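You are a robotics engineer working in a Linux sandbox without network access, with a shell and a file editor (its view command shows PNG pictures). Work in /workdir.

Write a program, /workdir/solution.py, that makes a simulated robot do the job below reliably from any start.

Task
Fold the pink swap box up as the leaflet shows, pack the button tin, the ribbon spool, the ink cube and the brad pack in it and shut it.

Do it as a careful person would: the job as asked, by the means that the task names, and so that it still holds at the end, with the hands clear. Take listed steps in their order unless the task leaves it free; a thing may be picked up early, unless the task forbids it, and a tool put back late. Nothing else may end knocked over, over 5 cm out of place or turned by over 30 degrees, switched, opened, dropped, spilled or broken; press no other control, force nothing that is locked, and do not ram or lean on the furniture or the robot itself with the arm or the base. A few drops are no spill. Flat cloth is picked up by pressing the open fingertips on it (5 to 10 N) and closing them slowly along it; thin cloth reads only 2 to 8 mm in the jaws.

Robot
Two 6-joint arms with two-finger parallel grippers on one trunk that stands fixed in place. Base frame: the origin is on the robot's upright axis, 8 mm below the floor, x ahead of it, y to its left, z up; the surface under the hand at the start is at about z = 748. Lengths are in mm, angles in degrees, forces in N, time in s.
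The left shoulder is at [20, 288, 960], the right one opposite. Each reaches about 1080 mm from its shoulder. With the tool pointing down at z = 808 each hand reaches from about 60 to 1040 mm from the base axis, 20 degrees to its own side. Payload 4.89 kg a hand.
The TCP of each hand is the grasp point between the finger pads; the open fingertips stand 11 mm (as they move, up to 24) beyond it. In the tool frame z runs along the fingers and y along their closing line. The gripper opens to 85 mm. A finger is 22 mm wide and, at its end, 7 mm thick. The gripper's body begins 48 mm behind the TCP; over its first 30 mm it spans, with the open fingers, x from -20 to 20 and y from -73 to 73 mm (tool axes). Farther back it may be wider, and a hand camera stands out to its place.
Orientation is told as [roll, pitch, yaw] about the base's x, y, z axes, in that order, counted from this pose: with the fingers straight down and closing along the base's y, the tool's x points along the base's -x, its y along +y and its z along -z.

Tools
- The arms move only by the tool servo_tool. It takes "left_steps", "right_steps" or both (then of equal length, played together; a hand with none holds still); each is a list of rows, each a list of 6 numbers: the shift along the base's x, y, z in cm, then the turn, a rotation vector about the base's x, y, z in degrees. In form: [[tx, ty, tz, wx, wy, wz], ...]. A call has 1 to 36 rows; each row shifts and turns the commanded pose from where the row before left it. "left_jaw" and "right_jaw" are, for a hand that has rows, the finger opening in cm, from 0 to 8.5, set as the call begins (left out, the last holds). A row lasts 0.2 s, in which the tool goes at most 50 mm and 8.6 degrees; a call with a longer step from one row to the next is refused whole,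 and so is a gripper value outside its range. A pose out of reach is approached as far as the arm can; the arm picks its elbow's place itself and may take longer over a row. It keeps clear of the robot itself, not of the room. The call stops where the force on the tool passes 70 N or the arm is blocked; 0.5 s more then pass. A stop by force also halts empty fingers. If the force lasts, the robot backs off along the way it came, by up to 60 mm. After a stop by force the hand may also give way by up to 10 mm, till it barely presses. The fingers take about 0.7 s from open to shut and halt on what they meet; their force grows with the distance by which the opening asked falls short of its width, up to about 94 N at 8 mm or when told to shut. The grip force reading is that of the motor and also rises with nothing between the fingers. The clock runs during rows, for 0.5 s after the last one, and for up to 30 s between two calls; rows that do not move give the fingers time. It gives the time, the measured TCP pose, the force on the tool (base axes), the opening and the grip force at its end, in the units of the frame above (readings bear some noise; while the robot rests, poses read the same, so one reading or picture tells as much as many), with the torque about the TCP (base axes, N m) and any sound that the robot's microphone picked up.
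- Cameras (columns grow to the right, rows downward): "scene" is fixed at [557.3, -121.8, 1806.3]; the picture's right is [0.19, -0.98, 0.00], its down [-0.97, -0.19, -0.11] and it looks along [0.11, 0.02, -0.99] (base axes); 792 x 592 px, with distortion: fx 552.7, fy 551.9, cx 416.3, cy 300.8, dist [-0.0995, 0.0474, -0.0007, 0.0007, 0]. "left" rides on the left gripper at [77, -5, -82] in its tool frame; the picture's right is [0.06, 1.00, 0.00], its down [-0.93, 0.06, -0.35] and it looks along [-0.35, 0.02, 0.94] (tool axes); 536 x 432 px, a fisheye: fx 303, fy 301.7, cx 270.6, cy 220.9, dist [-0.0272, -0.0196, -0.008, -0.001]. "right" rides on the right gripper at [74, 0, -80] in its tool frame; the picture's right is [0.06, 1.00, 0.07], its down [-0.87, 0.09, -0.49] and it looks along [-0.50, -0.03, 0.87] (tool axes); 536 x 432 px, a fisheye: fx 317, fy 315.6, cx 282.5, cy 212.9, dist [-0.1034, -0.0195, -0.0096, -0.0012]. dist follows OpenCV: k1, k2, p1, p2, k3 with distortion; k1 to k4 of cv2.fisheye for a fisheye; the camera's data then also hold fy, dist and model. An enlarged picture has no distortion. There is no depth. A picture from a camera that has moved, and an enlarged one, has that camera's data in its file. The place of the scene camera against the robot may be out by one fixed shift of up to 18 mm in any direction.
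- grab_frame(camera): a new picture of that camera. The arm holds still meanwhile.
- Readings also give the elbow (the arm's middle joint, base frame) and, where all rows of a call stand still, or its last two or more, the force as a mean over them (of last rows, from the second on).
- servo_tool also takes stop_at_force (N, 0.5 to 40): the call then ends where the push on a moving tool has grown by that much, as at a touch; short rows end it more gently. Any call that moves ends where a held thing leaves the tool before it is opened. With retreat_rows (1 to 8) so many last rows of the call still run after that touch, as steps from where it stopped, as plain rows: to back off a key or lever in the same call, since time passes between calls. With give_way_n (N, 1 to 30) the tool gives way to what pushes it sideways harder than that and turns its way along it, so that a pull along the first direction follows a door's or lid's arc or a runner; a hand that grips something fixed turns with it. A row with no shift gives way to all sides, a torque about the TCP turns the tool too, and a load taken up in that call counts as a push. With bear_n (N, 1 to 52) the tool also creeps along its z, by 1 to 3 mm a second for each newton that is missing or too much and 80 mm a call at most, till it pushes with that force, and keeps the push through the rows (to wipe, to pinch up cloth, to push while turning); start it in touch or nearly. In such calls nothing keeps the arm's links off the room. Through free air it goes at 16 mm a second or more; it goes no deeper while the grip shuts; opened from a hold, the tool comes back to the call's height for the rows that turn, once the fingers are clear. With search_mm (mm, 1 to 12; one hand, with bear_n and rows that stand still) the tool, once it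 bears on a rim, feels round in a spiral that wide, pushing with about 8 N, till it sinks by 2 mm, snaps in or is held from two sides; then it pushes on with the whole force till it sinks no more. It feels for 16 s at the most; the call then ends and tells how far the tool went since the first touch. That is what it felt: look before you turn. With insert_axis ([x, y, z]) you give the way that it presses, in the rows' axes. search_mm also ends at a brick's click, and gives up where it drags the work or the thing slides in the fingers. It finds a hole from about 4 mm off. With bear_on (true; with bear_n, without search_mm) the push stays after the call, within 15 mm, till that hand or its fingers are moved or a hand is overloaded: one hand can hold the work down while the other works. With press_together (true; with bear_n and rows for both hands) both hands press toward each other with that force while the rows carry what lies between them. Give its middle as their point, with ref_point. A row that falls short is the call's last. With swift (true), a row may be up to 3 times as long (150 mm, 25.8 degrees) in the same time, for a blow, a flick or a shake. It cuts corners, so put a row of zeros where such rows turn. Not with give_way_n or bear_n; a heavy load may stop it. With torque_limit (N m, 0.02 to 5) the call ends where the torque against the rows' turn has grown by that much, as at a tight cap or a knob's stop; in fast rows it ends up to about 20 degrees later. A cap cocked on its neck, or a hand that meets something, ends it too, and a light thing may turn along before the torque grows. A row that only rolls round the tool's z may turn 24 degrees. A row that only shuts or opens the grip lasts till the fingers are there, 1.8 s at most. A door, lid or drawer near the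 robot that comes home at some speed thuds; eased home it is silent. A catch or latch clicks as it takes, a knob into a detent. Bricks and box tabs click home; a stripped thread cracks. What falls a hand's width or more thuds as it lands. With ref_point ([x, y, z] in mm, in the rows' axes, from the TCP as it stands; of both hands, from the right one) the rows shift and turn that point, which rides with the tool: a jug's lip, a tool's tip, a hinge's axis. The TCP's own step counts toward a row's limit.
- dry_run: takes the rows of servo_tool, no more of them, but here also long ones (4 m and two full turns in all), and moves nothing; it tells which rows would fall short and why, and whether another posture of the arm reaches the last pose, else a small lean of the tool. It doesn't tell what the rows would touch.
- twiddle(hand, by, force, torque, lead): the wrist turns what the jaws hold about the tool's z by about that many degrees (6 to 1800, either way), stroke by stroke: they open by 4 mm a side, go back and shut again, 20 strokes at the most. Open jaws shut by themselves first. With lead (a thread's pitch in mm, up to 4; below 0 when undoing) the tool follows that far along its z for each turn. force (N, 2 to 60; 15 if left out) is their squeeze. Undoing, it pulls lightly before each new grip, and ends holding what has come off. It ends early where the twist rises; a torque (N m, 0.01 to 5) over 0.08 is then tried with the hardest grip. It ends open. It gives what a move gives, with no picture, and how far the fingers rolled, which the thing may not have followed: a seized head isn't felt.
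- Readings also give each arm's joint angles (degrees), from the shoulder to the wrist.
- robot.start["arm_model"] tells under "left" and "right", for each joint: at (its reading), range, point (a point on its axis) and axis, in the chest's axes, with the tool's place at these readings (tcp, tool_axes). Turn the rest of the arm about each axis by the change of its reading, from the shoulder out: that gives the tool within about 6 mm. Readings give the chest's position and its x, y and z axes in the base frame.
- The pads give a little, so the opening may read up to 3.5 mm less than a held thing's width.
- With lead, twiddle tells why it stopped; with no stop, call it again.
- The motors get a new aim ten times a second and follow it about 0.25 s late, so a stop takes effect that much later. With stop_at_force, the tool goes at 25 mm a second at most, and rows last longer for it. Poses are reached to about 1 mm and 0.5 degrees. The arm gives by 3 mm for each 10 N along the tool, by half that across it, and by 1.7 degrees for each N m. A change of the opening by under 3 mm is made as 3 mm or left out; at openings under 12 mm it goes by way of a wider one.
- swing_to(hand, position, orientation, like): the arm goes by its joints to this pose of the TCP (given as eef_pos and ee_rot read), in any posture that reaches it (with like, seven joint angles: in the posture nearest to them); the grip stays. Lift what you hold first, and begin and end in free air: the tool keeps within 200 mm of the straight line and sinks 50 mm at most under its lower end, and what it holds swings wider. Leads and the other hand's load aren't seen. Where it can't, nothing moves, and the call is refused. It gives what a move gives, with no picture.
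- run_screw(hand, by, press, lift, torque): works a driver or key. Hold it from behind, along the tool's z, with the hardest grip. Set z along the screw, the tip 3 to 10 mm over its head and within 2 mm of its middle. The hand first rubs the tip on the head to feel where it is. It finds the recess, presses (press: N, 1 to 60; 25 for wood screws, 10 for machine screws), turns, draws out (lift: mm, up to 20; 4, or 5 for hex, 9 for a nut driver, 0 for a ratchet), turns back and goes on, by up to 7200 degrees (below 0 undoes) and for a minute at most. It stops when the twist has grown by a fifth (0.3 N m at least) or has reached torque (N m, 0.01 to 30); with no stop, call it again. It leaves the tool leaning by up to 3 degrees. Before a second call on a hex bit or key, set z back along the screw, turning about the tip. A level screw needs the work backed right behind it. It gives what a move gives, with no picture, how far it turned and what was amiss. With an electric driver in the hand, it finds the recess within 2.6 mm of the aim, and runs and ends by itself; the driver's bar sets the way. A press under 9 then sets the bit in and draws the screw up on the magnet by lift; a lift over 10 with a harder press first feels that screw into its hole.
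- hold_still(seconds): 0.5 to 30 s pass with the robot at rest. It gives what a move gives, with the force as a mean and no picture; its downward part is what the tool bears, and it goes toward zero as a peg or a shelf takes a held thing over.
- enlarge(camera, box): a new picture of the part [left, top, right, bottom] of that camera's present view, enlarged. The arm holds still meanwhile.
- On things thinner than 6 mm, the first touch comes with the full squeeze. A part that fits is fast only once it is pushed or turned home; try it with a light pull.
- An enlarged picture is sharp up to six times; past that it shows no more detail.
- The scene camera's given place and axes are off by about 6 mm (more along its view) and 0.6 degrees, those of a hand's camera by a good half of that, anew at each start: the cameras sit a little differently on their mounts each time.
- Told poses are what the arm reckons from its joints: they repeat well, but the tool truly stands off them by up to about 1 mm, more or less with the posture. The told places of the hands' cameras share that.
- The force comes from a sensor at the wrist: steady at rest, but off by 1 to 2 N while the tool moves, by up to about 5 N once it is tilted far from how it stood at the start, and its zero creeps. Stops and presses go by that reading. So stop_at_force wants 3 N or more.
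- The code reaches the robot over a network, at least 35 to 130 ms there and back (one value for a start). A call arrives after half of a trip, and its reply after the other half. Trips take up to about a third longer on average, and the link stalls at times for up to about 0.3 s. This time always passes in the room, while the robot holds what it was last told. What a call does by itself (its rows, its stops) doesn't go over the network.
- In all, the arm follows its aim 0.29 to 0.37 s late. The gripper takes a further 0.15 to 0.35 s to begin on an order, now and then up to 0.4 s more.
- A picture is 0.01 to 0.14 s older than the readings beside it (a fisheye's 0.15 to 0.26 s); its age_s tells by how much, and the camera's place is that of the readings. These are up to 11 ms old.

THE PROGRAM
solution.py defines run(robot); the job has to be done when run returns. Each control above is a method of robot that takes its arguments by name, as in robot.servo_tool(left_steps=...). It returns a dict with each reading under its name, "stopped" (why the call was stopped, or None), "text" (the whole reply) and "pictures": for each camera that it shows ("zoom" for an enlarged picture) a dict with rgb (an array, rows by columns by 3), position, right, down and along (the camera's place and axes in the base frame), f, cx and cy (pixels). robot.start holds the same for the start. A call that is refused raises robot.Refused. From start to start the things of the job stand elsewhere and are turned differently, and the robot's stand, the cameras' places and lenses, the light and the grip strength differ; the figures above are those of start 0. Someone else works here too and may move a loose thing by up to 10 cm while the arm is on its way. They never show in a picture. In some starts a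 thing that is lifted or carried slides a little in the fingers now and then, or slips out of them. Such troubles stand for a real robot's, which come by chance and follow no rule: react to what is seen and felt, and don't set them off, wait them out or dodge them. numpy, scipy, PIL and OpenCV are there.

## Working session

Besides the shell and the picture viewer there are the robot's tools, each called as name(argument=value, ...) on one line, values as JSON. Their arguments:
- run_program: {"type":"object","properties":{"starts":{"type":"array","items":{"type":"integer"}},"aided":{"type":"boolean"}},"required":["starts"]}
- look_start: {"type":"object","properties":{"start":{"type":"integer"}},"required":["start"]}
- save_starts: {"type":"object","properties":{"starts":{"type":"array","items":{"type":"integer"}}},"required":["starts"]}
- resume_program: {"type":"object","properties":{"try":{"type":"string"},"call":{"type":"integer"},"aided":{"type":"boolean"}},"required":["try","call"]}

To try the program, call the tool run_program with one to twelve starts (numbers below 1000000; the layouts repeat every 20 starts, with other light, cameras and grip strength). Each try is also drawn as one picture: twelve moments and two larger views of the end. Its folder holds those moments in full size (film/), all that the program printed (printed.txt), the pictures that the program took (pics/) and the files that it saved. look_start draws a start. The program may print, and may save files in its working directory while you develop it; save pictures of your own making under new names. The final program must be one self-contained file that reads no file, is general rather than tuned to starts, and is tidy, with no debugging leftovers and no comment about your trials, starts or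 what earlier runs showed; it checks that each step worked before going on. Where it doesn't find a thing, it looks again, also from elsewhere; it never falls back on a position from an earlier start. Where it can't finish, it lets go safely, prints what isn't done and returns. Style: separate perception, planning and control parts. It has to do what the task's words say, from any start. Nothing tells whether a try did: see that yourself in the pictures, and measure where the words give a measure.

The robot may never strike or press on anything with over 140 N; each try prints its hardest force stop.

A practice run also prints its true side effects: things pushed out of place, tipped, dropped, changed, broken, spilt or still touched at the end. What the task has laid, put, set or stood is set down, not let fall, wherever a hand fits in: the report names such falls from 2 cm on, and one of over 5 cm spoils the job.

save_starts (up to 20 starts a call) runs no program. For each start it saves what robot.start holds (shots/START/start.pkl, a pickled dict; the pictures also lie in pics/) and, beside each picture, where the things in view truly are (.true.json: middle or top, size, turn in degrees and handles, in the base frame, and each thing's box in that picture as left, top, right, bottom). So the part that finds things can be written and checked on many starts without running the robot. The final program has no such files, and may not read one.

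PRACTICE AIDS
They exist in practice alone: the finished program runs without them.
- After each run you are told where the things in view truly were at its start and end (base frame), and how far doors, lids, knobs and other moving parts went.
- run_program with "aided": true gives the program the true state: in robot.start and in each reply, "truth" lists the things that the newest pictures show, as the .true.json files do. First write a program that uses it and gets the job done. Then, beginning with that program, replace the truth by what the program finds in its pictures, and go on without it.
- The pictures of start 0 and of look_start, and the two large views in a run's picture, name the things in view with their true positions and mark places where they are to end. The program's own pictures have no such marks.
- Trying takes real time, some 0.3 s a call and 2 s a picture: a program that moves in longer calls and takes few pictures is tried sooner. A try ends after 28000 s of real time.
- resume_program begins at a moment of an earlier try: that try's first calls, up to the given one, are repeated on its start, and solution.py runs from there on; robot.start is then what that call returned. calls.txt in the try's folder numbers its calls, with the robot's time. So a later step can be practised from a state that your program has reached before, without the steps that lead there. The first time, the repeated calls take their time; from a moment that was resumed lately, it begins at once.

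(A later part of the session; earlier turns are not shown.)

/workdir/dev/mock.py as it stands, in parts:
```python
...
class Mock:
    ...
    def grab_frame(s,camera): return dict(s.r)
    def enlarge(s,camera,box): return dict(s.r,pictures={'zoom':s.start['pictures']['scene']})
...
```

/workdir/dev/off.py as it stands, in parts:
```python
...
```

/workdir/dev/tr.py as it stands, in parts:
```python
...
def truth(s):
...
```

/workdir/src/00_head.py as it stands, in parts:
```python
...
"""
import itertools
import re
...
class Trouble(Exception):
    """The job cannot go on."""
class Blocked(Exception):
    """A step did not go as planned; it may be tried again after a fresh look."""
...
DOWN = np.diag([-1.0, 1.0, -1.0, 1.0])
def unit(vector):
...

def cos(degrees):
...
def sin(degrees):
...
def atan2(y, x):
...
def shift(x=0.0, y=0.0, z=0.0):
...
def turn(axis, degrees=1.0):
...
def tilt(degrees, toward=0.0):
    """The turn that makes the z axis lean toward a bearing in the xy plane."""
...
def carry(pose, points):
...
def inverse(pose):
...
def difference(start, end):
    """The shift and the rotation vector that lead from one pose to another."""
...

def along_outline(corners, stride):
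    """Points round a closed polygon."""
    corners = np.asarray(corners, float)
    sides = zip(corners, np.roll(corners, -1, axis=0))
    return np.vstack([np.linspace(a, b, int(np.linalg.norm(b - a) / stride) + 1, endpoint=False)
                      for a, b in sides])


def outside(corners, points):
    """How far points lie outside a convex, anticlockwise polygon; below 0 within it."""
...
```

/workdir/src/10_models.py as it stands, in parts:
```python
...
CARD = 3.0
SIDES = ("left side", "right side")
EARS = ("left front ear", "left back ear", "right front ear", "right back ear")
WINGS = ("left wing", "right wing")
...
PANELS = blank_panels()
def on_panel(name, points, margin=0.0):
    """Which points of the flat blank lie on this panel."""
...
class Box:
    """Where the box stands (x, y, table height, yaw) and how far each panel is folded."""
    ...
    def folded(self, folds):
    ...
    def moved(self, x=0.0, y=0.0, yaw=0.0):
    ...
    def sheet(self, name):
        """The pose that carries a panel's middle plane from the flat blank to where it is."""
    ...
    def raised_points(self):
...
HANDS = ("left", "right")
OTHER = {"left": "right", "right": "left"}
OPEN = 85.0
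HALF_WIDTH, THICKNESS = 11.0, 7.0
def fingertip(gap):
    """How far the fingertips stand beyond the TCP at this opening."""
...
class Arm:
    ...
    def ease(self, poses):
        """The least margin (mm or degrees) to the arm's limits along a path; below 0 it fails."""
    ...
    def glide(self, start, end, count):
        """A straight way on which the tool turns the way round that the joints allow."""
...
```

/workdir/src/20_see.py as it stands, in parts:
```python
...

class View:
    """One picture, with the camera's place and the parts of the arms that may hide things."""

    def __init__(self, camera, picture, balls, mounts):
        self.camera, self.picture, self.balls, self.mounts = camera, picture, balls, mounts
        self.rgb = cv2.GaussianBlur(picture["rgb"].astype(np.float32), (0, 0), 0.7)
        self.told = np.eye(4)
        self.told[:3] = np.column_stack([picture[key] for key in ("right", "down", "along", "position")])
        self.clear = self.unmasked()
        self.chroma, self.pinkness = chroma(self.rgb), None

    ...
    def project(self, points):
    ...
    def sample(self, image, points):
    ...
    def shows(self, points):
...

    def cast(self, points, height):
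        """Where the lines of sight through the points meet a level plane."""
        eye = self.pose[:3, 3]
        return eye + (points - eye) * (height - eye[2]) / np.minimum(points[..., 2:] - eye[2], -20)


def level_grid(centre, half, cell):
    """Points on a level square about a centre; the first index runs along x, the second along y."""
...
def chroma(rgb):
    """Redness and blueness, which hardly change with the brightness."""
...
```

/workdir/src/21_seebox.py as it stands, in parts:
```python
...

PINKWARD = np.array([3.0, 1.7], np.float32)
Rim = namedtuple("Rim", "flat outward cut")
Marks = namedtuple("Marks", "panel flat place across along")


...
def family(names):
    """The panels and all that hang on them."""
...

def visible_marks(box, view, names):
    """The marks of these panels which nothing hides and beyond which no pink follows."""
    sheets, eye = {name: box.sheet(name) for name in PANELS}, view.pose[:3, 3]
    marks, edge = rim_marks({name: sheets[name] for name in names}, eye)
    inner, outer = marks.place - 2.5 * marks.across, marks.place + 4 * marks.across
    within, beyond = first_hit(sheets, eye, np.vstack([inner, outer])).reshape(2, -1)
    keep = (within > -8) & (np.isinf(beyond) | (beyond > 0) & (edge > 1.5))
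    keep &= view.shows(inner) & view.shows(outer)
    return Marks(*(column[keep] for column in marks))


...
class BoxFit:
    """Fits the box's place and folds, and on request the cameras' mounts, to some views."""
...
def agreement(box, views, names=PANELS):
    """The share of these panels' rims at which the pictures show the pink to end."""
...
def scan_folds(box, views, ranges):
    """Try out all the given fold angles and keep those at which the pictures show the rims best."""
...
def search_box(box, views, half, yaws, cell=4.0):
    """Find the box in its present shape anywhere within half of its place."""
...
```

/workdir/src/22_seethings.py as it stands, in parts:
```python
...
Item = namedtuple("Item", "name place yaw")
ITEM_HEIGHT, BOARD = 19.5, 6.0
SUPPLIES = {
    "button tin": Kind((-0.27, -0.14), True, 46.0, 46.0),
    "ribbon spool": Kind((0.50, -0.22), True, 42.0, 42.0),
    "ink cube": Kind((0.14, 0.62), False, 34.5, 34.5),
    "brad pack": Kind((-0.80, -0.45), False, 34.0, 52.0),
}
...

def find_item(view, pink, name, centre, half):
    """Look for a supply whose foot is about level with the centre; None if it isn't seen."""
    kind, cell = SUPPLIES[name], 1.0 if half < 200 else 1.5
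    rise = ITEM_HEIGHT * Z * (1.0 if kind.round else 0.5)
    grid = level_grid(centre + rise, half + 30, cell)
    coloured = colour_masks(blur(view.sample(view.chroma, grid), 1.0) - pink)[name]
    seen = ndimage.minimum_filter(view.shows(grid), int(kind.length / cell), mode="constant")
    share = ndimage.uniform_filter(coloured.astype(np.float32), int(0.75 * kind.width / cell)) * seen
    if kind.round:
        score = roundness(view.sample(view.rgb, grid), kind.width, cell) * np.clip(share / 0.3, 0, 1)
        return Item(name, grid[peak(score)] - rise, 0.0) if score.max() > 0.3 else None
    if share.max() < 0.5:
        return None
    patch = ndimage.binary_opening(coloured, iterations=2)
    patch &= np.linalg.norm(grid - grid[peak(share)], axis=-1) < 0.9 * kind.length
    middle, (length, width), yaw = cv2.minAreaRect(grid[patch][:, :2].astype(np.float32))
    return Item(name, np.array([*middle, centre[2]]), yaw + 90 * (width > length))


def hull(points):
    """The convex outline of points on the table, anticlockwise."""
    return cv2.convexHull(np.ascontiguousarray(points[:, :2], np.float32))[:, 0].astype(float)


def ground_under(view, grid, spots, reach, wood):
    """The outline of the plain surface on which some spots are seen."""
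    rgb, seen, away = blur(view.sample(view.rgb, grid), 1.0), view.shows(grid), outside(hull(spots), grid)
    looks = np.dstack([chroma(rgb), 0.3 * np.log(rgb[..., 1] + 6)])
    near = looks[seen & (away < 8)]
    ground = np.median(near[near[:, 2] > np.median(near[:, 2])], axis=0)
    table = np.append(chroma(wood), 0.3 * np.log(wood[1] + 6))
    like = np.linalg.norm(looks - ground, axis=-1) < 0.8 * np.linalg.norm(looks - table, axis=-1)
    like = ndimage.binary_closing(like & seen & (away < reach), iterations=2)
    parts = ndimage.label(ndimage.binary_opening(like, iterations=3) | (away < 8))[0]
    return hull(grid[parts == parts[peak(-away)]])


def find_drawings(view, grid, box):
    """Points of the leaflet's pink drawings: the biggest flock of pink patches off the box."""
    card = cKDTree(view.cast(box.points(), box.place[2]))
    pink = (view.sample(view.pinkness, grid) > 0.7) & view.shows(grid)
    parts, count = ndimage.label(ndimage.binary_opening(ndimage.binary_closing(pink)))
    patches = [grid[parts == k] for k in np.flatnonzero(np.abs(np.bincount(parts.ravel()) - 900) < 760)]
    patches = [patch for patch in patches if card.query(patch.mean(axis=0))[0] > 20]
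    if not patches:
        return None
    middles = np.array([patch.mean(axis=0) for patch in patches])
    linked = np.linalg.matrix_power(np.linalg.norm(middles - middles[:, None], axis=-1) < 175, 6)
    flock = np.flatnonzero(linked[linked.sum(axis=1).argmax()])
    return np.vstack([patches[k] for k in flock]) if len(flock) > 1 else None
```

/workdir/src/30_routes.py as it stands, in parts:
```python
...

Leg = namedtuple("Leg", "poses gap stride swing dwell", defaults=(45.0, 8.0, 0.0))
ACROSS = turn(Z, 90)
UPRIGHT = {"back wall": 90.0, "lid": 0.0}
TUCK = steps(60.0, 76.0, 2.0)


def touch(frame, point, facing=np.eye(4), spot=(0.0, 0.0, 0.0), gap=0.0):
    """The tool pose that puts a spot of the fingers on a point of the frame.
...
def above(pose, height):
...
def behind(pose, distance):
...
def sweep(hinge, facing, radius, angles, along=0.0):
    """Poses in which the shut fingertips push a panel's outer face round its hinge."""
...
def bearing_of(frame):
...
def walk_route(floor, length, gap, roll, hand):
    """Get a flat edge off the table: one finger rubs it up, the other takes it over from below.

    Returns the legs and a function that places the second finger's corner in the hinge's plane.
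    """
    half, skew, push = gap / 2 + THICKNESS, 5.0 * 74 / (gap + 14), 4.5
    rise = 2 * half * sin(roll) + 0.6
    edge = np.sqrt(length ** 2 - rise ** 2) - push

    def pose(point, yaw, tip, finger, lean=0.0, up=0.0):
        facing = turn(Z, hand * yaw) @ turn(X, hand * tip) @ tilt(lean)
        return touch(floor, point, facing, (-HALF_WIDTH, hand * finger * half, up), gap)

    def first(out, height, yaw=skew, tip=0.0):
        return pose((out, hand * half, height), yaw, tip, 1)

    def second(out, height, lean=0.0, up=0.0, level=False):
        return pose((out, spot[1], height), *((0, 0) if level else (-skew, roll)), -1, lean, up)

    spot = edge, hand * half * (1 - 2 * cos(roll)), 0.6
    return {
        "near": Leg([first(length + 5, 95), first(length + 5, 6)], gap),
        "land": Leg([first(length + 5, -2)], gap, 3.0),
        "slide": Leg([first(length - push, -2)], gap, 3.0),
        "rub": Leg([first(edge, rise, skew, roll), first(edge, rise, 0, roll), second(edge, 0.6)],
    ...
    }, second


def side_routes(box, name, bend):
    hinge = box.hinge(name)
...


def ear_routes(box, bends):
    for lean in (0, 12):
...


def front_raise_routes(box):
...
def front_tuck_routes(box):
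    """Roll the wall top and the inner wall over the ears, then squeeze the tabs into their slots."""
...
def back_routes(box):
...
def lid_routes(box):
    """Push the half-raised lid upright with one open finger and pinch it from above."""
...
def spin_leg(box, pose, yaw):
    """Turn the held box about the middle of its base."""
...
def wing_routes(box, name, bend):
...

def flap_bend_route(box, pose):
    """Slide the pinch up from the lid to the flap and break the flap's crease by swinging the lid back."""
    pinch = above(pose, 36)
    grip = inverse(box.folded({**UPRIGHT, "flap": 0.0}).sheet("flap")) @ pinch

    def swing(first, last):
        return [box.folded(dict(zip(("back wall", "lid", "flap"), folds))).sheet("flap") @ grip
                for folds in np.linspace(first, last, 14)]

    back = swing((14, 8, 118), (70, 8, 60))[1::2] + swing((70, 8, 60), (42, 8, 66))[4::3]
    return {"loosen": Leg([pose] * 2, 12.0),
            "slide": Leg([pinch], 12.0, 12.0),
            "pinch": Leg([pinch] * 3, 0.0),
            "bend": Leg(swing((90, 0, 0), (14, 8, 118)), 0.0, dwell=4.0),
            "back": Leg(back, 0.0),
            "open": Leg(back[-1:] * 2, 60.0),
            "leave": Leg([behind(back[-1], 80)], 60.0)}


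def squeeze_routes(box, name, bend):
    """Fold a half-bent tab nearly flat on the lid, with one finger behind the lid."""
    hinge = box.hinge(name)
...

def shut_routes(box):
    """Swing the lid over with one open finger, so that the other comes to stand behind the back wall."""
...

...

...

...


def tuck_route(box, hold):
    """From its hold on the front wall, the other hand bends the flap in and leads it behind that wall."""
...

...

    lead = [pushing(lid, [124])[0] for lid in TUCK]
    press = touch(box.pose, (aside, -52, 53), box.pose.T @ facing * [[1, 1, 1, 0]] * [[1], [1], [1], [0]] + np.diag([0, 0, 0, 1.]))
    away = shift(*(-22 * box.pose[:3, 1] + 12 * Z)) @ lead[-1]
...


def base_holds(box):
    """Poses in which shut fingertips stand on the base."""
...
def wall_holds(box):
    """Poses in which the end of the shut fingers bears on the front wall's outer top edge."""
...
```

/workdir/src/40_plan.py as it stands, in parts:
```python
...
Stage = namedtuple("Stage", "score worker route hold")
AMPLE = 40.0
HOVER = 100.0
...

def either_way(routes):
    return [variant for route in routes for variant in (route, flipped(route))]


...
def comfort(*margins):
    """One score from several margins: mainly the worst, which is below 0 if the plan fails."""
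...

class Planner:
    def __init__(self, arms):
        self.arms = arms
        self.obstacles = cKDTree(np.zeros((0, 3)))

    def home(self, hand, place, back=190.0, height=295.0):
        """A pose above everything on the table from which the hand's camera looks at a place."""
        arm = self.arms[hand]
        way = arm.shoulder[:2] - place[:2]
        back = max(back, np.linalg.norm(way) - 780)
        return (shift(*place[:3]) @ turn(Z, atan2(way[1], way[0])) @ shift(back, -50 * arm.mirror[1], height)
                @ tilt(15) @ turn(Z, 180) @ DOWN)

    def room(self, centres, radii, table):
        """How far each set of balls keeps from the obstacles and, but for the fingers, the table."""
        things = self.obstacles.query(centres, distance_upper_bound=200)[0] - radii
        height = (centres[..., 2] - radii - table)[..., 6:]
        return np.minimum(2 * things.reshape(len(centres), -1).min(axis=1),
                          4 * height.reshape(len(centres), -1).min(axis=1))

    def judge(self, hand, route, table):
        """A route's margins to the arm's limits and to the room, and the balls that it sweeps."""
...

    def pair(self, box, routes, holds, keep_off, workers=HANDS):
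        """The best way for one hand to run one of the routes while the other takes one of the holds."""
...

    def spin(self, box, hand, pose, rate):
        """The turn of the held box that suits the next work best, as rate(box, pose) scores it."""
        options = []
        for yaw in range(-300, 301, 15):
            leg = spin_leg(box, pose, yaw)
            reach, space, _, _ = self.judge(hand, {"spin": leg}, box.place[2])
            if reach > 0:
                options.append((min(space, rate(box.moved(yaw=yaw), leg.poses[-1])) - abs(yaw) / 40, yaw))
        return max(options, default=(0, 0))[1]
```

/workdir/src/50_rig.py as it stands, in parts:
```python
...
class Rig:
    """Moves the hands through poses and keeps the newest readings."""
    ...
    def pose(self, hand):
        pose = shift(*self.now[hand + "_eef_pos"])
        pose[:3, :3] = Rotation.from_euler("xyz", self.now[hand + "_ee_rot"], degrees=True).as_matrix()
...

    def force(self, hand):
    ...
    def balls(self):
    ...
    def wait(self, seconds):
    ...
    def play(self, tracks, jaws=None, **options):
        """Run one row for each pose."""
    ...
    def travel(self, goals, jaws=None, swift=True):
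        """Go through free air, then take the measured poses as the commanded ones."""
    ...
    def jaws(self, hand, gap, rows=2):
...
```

View /workdir/dev/m.png

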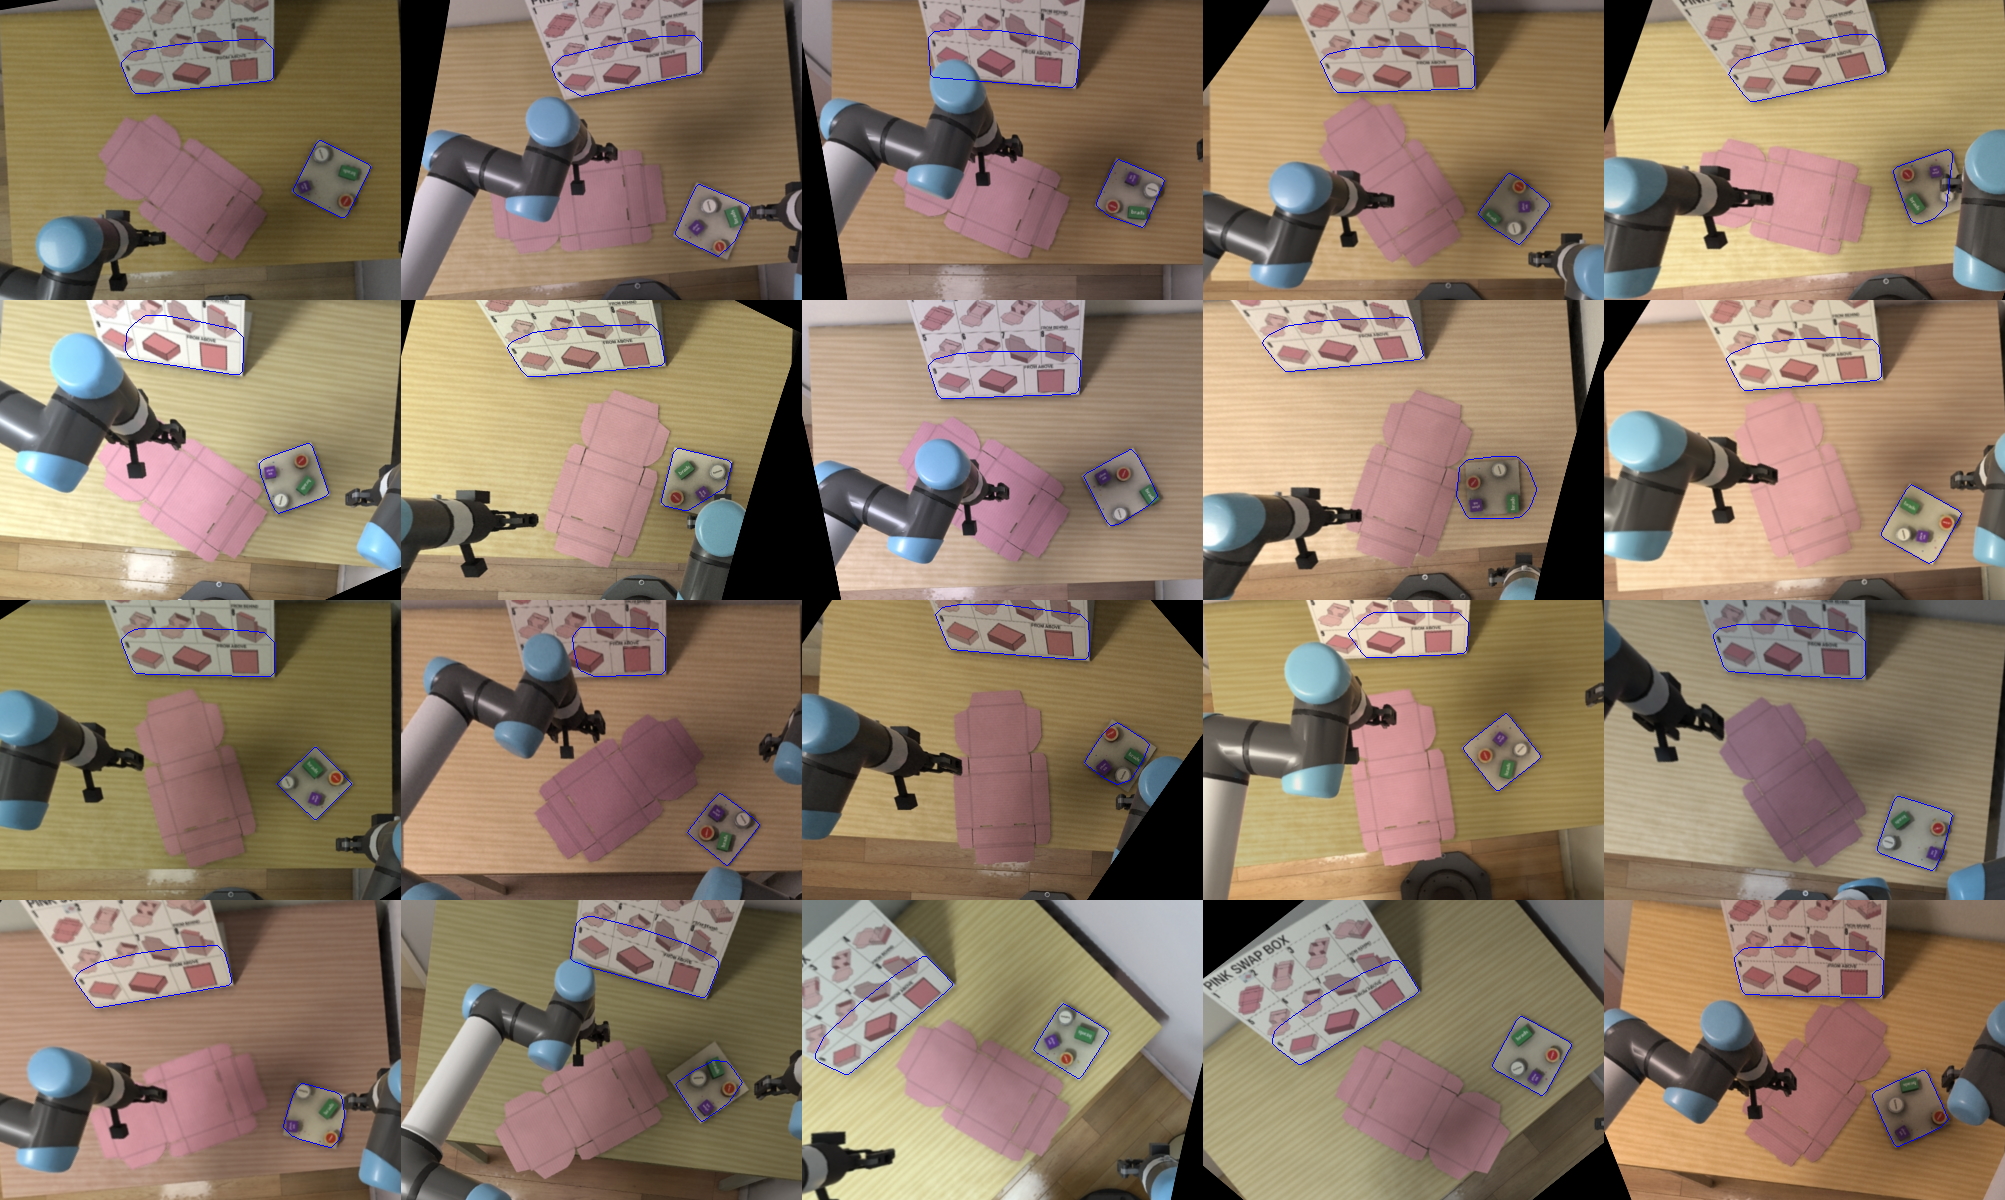

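```bash
cd /workdir && python3 - <<'E'
import re
s=open('src/30_routes.py').read()
def rep(a,b):
    global s
    assert s.count(a)==1,a
    s=s.replace(a,b)
def between(a,b,new):
    global s
    i=s.index(a);j=s.index(b,i);s=s[:i]+new+s[j:]
rep('''"poses gap stride swing dwell", defaults=(45.0, 8.0, 0.0))''','''"poses gap stride swing dwell push", defaults=(45.0, 8.0, 0.0, 0.0))''')
rep('''"land": Leg([first(length + 5, -2)], gap, 3.0),''','''"land": Leg([first(length + 5, -2)] * 2, gap, 3.0, push=3.5),''')
rep('''"slide": Leg([first(length - push, -2)], gap, 3.0),''','''"slide": Leg([first(length - push, -2)] * 2, gap, 3.0, push=7.0),''')
between('def side_routes','def ear_routes','''def side_routes(box, name, bend, dwell):
    hinge, fold = box.hinge(name), box.folds[name]
    floor, facing = hinge @ shift(z=-CARD / 2), bearing_of(hinge)
    ahead = sweep(hinge, facing, 40, steps(max(30, fold - 25), bend, 16))
    back = sweep(hinge, facing, 40, steps(bend - 17, 70, 20))
    finish = {"bend": Leg(ahead, 0.0, dwell=dwell), "leave": Leg(back + [above(back[-1], 60)], 0.0)}
    beside = touch(floor, (60, 0, 10))
    if fold > 20:
        yield {"near": Leg([above(beside, 85), beside], 0.0), **finish}
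        return
    for hand in (1, -1):
        route, finger = walk_route(floor, PANELS[name].length, 60.0, 4.5, hand)
        arc = [finger(46 * cos(angle), 46 * sin(angle) - 5) for angle in (20, 30, 45, 60)]
        yield {**route, "raise": Leg(arc, 60.0, 8.0), "regrip": Leg([beside] * 2, 0.0), **finish}


''')
between('def flap_bend_route','def shut_routes','''def flap_bend_route(box, pose):
    """Slide the pinch up from the lid to the flap and break the flap's crease by swinging the lid back."""
    names, pinch = ("back wall", "lid", "flap"), above(pose, 36)
    grip = inverse(box.sheet("flap")) @ pinch

    def swing(first, last):
        return [box.folded(dict(zip(names, folds))).sheet("flap") @ grip
                for folds in np.linspace(first, last, 14)]

    bent, eased = (8, 16, 118), (64, 16, 60)
    back = swing(bent, eased)[1::2] + swing(eased, (36, 16, 66))[4::3]
    return {"loosen": Leg([pose] * 2, 12.0),
            "slide": Leg([pinch], 12.0, 12.0),
            "pinch": Leg([pinch] * 3, 0.0),
            "bend": Leg(swing([box.folds[name] for name in names], bent), 0.0, dwell=4.0),
            "back": Leg(back, 0.0),
            "open": Leg(back[-1:] * 2, 60.0),
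            "leave": Leg([behind(back[-1], 80)], 60.0)}


''')
rep('''box.pose.T @ facing * [[1, 1, 1, 0]] * [[1], [1], [1], [0]] + np.diag([0, 0, 0, 1.]))''','''turn(Z, -box.place[3]) @ facing)''')
rep('''UPRIGHT = {"back wall": 90.0, "lid": 0.0}
''','''UPRIGHT = {"back wall": 90.0, "lid": 0.0}
LID_AT_REST = {"back wall": 34.0, "lid": 4.0, "flap": 68.0}
''')
s=s.rstrip()+'''


def grips(box, item):
    """Pairs of poses in which to take a supply and to set it down in its corner of the box."""
    kind = SUPPLIES[item.name]
    side, row = SLOTS[item.name]
    slot = box.pose @ shift(side * (52 - kind.width / 2), row, CARD)
    turns = range(0, 360, 30 if kind.round else 90 if kind.width == kind.length else 180)
    for lean, yaw, facing in itertools.product((0, 13, -13, 26, -26), turns, (90, 270)):
        grip = touch(np.eye(4), (0, 0, 3.5 + HALF_WIDTH * abs(sin(lean))), tilt(lean), gap=kind.width)
        yield shift(*item.place) @ turn(Z, item.yaw + yaw) @ grip, slot @ turn(Z, facing) @ grip


'''
rep('''TUCK = steps(60.0, 76.0, 2.0)
''','''TUCK = steps(60.0, 76.0, 2.0)
SLOTS = dict(zip(SUPPLIES, itertools.product((-1, 1), (-25.0, 39.0))))
''')
open('src/30_routes.py','w').write(s)

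s=open('src/22_seethings.py').read()
rep('def hull(points):','''def item_points(item):
    """Points round a supply's top edge."""
    kind = SUPPLIES[item.name]
    square = along_outline([(1, 1, 0), (-1, 1, 0), (-1, -1, 0), (1, -1, 0)], 0.3)
    rim = (circle(1.0) if kind.round else square) * (kind.length / 2, kind.width / 2, 0)
    return carry(shift(*item.place) @ turn(Z, item.yaw), rim + ITEM_HEIGHT * Z)


def hull(points):''')
s=s.replace('0.3 * np.log(','0.15 * np.log(')
rep('parts, count = ndimage.label(ndimage.binary_opening(ndimage.binary_closing(pink)))','parts = ndimage.label(ndimage.binary_opening(ndimage.binary_closing(pink)))[0]')
rep('def ground_under(view, grid, spots, reach, wood):','def ground_under(view, box, spots, reach=65.0):')
rep('''    rgb, seen, away = blur''','''    grid = level_grid((*spots.mean(axis=0)[:2], box.place[2]), 330, 3.0)
    around = carry(box.pose, circle(1.0) * (220, 320, 0) + 70 * Y)
    wood = np.median(view.sample(view.rgb, around)[view.shows(around)], axis=0)
    rgb, seen, away = blur''')
between('def find_drawings','    card =','''def find_leaflet(view, box):
    """The outline of the leaflet's lower part, found by its flock of pink drawings."""
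    grid = level_grid(box.place[:3], 660, 3.0)
''')
rep('''return np.vstack([patches[k] for k in flock]) if len(flock) > 1 else None
''','''return ground_under(view, box, np.vstack([patches[k] for k in flock])) if len(flock) > 1 else None


def find_board(view, box, items):
    spots = np.vstack([item_points(item) for item in items])
    middle = np.mean([item.place for item in items], axis=0)
    return hull(np.vstack([ground_under(view, box, spots), (middle + circle(90.0))[:, :2]]))
''')
open('src/22_seethings.py','w').write(s)

s=open('src/00_head.py').read()
rep('def along_outline','''def circle(radius):
    bearings = np.arange(0, 360, 15)[:, None]
    return radius * (cos(bearings) * X + sin(bearings) * Y)


def along_outline''')
open('src/00_head.py','w').write(s)

s=open('src/21_seebox.py').read()
s=s.rstrip()+'''


def track_box(box, views, scans=()):
    """Bring the model up to date; scans give the folds that may have changed much. None if lost."""
    loose = family([name for ranges in scans for name in ranges])
    firm = [name for name in PANELS if name not in loose]
    found = BoxFit(box, views, names=firm).run((10, 6, 3))
    if agreement(found, views, firm) < SURE:
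        found = BoxFit(search_box(box, views, 140, range(-60, 61, 4)), views, names=firm).run((10, 6, 3))
        if agreement(found, views, firm) < SURE:
            return None
    for ranges in scans:
        found = scan_folds(found, views, ranges)
    bent = [name for name, fold in found.folds.items() if fold > 10 or name in loose]
    return BoxFit(found, views, bent).run()


'''
rep('Rim = namedtuple','SURE = 0.55\nRim = namedtuple')
open('src/21_seebox.py','w').write(s)

s=open('src/40_plan.py').read()
between('class Planner:','    def home(','''class Planner:
    def __init__(self, arms):
        self.arms, self.outlines = arms, []
        self.obstacles = cKDTree(np.zeros((0, 3)))

    def furnish(self, table, leaflet, board=None):
        """Take note of the leaflet, which leans back from its foot, and of the loaded board."""
        foot = np.pad(along_outline(leaflet, 12.0), ((0, 0), (0, 1)))
        slope = Z + 0.45 * unit(foot.mean(axis=0))
        points = [foot + height * slope for height in range(0, 300, 12)]
        self.outlines = [(leaflet, 35.0)]
        if board is not None:
            points.append(np.pad(along_outline(board, 12.0), ((0, 0), (0, 1))) + 15 * Z)
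            self.outlines.append((board, 0.0))
        self.obstacles = cKDTree(np.vstack(points) + table * Z)

    def park(self, hand, table, aside=210.0):
        """A pose near the trunk, out of the scene camera's way."""
        return shift(400, aside * self.arms[hand].mirror[1], table + 310) @ tilt(15, 180) @ DOWN

''')
between('    def spin(','        return max(options','''    def spin(self, box, hand, pose, rate):
        """The turn of the held box that suits the next work best; rate(box, pose) yields its margins."""
        best = -np.inf, 0
        for yaw in sorted(range(-300, 301, 15), key=abs):
            leg, cost = spin_leg(box, pose, yaw), abs(yaw) / 40
            reach, score, _, _ = self.judge(hand, {"spin": leg}, box.place[2])
            if reach <= 0 or AMPLE - cost <= best[0]:
                continue
            for margin in rate(box.moved(yaw=yaw), leg.poses[-1]):
                score = min(score, margin)
                if score - cost <= best[0]:
                    break
            best = max(best, (score - cost, yaw))
        return best[1]

    def card_room(self, box):
        return 2 * (self.obstacles.query(box.raised_points())[0].min() - 8)

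    def roomier(self, box, edges):
        """The shift of the box that leaves the fingers room at these panels' edges."""
        moves = np.array(list(itertools.product(range(-70, 71, 10), range(-70, 111, 10), [0])))
        moves = moves @ box.pose[:3, :3].T
        zones = np.vstack([carry(box.hinge(name), circle(1.0) * (25, 50, 0) + (PANELS[name].length + 8) * X)
                           for name in edges] + [carry(box.pose, circle(125.0))])
        card, margins = box.points(), []
        for outline, keep in self.outlines:
            margins.append(2 * (outside(outline, zones + moves[:, None]).min(axis=1) - keep))
            now = min(outside(outline, card).min(), 12.0)
            passing = [outside(outline, card + part * moves[:, None]).min(axis=1) for part in (0.3, 0.6, 1.0)]
            margins.append(AMPLE + 10 * np.minimum(np.min(passing, axis=0) - now + 1, 0))
        for arm in self.arms.values():
            margins.append((1020 - np.linalg.norm((box.place[:3] + moves - arm.shoulder)[:, :2], axis=1)) / 3)
        return moves[np.argmax(comfort(*margins) - np.linalg.norm(moves, axis=1) / 6)]

    def fetch(self, box, item, others):
        """The best way to carry a supply into the box, low over whatever lies between."""
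        things = np.vstack([box.raised_points()] + [item_points(other) for other in others])
        near, plan = cKDTree(things), cKDTree(things[:, :2])
        width, best = SUPPLIES[item.name].width, Stage(-np.inf, None, None, None)
        fingers = [(x, side * (width / 2 + y), 12) for x in (-8, 0, 8) for y in (10, 15) for side in (-1, 1)]
        for (take, put), hand in itertools.product(grips(box, item), HANDS):
            lean = 150 * (1 + take[2, 2])
            if AMPLE - lean <= best.score or self.arms[hand].ease([[take], [put]]).min() < 0:
                continue
            way = [take] + self.arms[hand].glide(take, put, int(np.linalg.norm((put - take)[:3, 3]) / 25) + 3)
            under = plan.query_ball_point([pose[:2, 3] for pose in way], 80.0)
            way = [shift(*pose[:2, 3] - pose[:2, 3], things[k, 2].max(initial=item.place[2] + 10) + 10
                         - item.place[2] + take[2, 3] - pose[2, 3]) @ pose for pose, k in zip(way, under)]
            route = {"near": Leg([behind(take, HOVER)], OPEN),
                     "take": Leg([behind(take, 30), take], width + 18),
                     "carry": Leg(way, width),
                     "put": Leg([above(put, 14), above(put, -5)], width),
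                     "leave": Leg([behind(put, 20), behind(put, HOVER)], width)}
            reach, space, swept, sizes = self.judge(hand, route, box.place[2])
            body = 3 * (near.query(swept[:, 6:], distance_upper_bound=120)[0] - sizes[6:]).min()
            gap = 4 * (near.query(carry(take, fingers))[0].min() - 5)
            score = comfort(reach, space, body, gap) - lean - np.linalg.norm(difference(take, put)[1]) / 40
            if score > best.score:
                best = Stage(score, hand, route, None)
        return best
''')
s=s[:s.index('        return max(options')]+'\n\n'
rep('''shift(*pose[:2, 3] - pose[:2, 3], things[k, 2].max(initial=item.place[2] + 10) + 10
                         - item.place[2] + take[2, 3] - pose[2, 3]) @ pose for pose, k in zip(way, under)]''','''above(pose, (things[k, 2] - item.place[2]).max(initial=10) + 10 + take[2, 3] - pose[2, 3])
                   for pose, k in zip(way, under)]''')
rep('def either_way','''def corrected(route, correction):
    return {name: leg._replace(poses=[correction @ pose for pose in leg.poses])
            for name, leg in route.items()}


def either_way''')
open('src/40_plan.py','w').write(s)

s=open('src/50_rig.py').read()
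s=s.rstrip()+'''

    def feel(self, hand, way, unloaded, push):
        """Inch along a way till the hand pushes about as hard as wanted; gives the shift made."""
        start = self.aims[hand]
        for _ in range(2):
            missing = push - (unloaded - self.force(hand)) @ way
            if abs(missing) > 1.5:
                self.move({hand: [shift(*(way * np.clip(0.6 * missing, -2, 2))) @ self.aims[hand]] * 2})
        if (unloaded - self.force(hand)) @ way < 1.0:
            self.move({hand: [start]})
        return (self.aims[hand] - start)[:3, 3]

    def follow(self, hand, route, *names):
        """Run the named legs of a route, or all of them."""
        offset = np.zeros(3)
        for leg in (route[name] for name in names or route):
            start, unloaded = self.aims[hand], self.force(hand)
            poses = [shift(*offset) @ pose for pose in leg.poses]
            self.move({hand: poses}, {hand: leg.gap}, leg.stride, leg.swing)
            if leg.push:
                offset += self.feel(hand, unit((poses[-1] - start)[:3, 3]), unloaded, leg.push)
            if leg.dwell:
                self.wait(leg.dwell)

    def press(self, hand, pose, depth):
        """Come down on something and bear on it by the arm's own springiness."""
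        unloaded = self.force(hand)
        self.move({hand: [above(pose, height) for height in (8, 3, -2, -depth / 2, -depth, -depth)]}, {hand: 0.0})
        if not 0.5 * depth < (self.force(hand) - unloaded)[2] < 3 * depth + 20:
            raise Blocked("the holding hand did not meet the card where it was seen")

    def lower(self, hand, pose, force):
        """Go slowly toward a pose; tells whether a touch ended the move."""
        try:
            self.play({hand: [pose]}, stop_at_force=force)
        except Blocked:
            return True
        return False

    def holding(self, hand):
        return self.now[hand + "_grasp_force"] > 8.0

    def grip(self, hand, width):
        """Narrow the jaws step by step, so that they squeeze no harder than they need to."""
        for gap in np.arange(width + 1.5, width - 9, -3.1):
            self.jaws(hand, gap, 3)
            if self.holding(hand):
                return
        raise Blocked("the fingers closed on nothing")

    def withdraw(self, height):
        """Let go of any card and lift both hands to a height."""
        for hand in HANDS:
            if self.aims[hand][2, 3] < height:
                self.jaws(hand, min(self.gap(hand) + 10, OPEN))
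                clear = behind(self.aims[hand], 30)
                with contextlib.suppress(Blocked):
                    self.move({hand: [clear, above(clear, max(height - clear[2, 3], 0))]}, stride=25.0)


'''
open('src/50_rig.py','w').write(s)
E
sed -i 's/^import itertools/import contextlib\nimport itertools/' src/00_head.py
cat > src/55_eyes.py <<'E'
class Eyes:
    """Takes pictures, and keeps what has been learnt of each camera's mount and colour cast."""

    def __init__(self, rig):
        self.rig, pictures = rig, rig.now["pictures"]
        self.mounts = {camera: np.zeros(6) for camera in pictures}
        self.pinks = {camera: np.array([0.3, 0.05], np.float32) for camera in pictures}
        self.first = {camera: self.view(camera, picture) for camera, picture in pictures.items()}
        self.first_poses = {hand: rig.pose(hand) for hand in HANDS}

    def view(self, camera, picture):
        view = View(camera, picture, self.rig.balls(), self.mounts)
        view.tell_pink(self.pinks[camera])
        return view

    def grab(self, camera, points=None):
        """A new picture, enlarged round the points if any are given and they are in sight."""
        if points is not None:
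            first = self.first[camera]
            if camera in HANDS:
                points = carry(self.first_poses[camera] @ inverse(self.rig.pose(camera)), points)
            pixels = np.clip(first.project(points), 0, first.clear.shape[::-1]).astype(int)
            if np.ptp(pixels, axis=0).min() > 60:
                box = [*pixels.min(axis=0).tolist(), *pixels.max(axis=0).tolist()]
                return self.view(camera, self.rig.robot.enlarge(camera=camera, box=box)["pictures"]["zoom"])
        return self.view(camera, self.rig.robot.grab_frame(camera=camera)["pictures"][camera])

    def learn_pink(self, box, views):
        points = box.points()
        for camera in self.pinks:
            own = [view for view in views if view.camera == camera]
            samples = np.vstack([view.sample(view.chroma, points)[view.shows(points)] for view in own])
            if len(samples) > 50:
                self.pinks[camera] = np.median(samples, axis=0)
            for view in own:
                view.tell_pink(self.pinks[camera])


E
cat > src/60_job.py <<'E'
# ======================================================================================
# The job
# ======================================================================================

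WORK_AREA = 650.0, 0.0, 745.0
TRIES = 5
ANY_FOLD = range(0, 126, 2)
FRONT = "front wall", "wall top", "inner wall"
LID_SCAN = {"back wall": range(0, 94, 3), "lid": range(-2, 100, 3)}


class Bench:
    """What is known of the things on the table, kept up to date by looking."""

    def __init__(self, rig, planner):
        self.rig, self.planner, self.eyes = rig, planner, Eyes(rig)
        self.box, self.leaflet, self.items = Box(*WORK_AREA, 0.0), None, {}

    @property
    def table(self):
        return self.box.place[2]

    def go(self, goals):
        self.rig.travel(goals, dict.fromkeys(goals, OPEN))

    def park(self, aside=210.0):
        self.go({hand: self.planner.park(hand, self.table, aside) for hand in HANDS})

    def find_blank(self):
        views = list(self.eyes.first.values())
        for aside in (210.0, 480.0, None):
            box = search_box(self.box, [view for view in views if view.camera == "scene"], 450, range(0, 360, 4))
            self.eyes.learn_pink(box, views)
            box = BoxFit(box, views, height=10, mounts=self.eyes.mounts).run((20, 14, 8, 5, 3))
            if agreement(box, views) > SURE:
                self.box = box
                return
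            if aside:
                self.eyes.mounts.update({camera: np.zeros(6) for camera in self.eyes.mounts})
                self.park(aside)
                views = [self.eyes.grab(camera) for camera in self.eyes.mounts]
        raise Trouble("the flat box is not to be seen")

    def calibrate(self):
        """Learn how the cameras sit, from views of the blank with one hand turned both ways."""
        hand, views = self.planner.nearest(self.box.place), []
        for _ in range(3):
            views = self.look()
            for yaw in (-85, 85):
                self.go({hand: self.planner.overhead(hand, self.box.place, yaw),
                         OTHER[hand]: self.planner.home(OTHER[hand], self.box.place, 330)})
                views.append(self.eyes.grab(hand))
            self.eyes.learn_pink(self.box, views)
            before = dict(self.eyes.mounts)
            box = BoxFit(self.box, views, height=0.3, mounts=before).run((14, 8, 5, 3, 3))
            if min(agreement(box, [view]) for view in views) > SURE:
                self.box = box
                return
            self.eyes.mounts.update(before)
        raise Trouble("the cameras do not agree on where the box is")

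    def look(self, *scans, hands=HANDS, back=190.0):
        """Measure the box anew, from farther off if the first pictures do not show it."""
        for farther, margin in ((0, 45.0), (90, 150.0), (200, 200.0)):
            self.go({hand: self.planner.home(hand, self.box.place, back + farther, 295 + farther / 3)
                     for hand in hands})
            around = (self.box.points()[::5, None] + circle(margin)).reshape(-1, 3)
            views = [self.eyes.grab(camera, around) for camera in ("scene", *hands)]
            found = track_box(self.box, views, scans)
            if found:
                self.box = found
                return views
        raise Trouble("the box is not to be seen")

    def glance(self, hands):
        """A last look from where the hands are; gives the small correction that it calls for."""
        views = [self.eyes.grab(hand) for hand in hands]
        found = BoxFit(self.box, views).run((5, 3))
        if agreement(found, views) < 0.4 or np.abs(found.place - self.box.place).max() > 5:
            raise Blocked("the box is no longer where it was")
        return found.pose @ inverse(self.box.pose)

    def spot(self, name, view, centre, half):
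        """Look for a supply about a place, and note where it is."""
        level = CARD if self.in_box(centre) else BOARD
        item = find_item(view, name, np.array([*centre[:2], self.table + level]), half)
        if item:
            self.items[name] = item
        return item

    def in_box(self, place):
        return bool(on_panel("base", carry(inverse(self.box.pose), place[:3])))

    def survey(self):
        """Find the leaflet and all supplies, with the arms in various places if need be."""
        self.leaflet, self.items = None, {}
        for aside in (210.0, 480.0, 340.0):
            self.park(aside)
            for camera in ("scene", *HANDS):
                view = self.eyes.grab(camera)
                if self.leaflet is None and camera == "scene":
                    self.leaflet, scene = find_leaflet(view, self.box), view
                for name in reversed(SUPPLIES):
                    near = [item.place for item in self.items.values()]
                    if name not in self.items and not (near and self.spot(name, view, np.mean(near, axis=0), 190)):
                        self.spot(name, view, self.box.place, 600)
                if self.leaflet is not None and len(self.items) == len(SUPPLIES):
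                    return scene
        raise Trouble("the leaflet or one of the supplies is not to be seen")


class Job:
    def __init__(self, robot):
        self.rig = Rig(robot)
        self.planner = Planner(self.rig.arms)
        self.bench = Bench(self.rig, self.planner)

    @property
    def box(self):
        return self.bench.box

    def expect(self, folds):
        self.bench.box = self.box.folded(folds)

    def steps(self):
        """Each step with its name; a step is given its count of earlier tries and tells if it is done."""
        yield "find the box", self.get_ready
        for side in SIDES:
            yield f"raise the {side}", functools.partial(self.raise_side, side)
        for side in SIDES:
            yield f"fold in the ears of the {side}", functools.partial(self.fold_ears, side)
        yield "raise the front wall", self.raise_front
        yield "lock the front wall over the ears", self.lock_front
        yield "raise the back wall", self.raise_back
        yield "fold the lid's wings and flap", self.shape_lid
        for name in SUPPLIES:
            yield f"pack the {name}", functools.partial(self.pack, name)
        yield "shut the box", self.shut

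    def attempt(self, step):
        reason = "it did not come out right"
        for tries in range(TRIES):
            try:
                if step(tries):
                    return
            except Blocked as hitch:
                reason = str(hitch)
                self.rig.withdraw(self.bench.table + 200)
                self.bench.look(*self.unsure)
        raise Trouble(reason)

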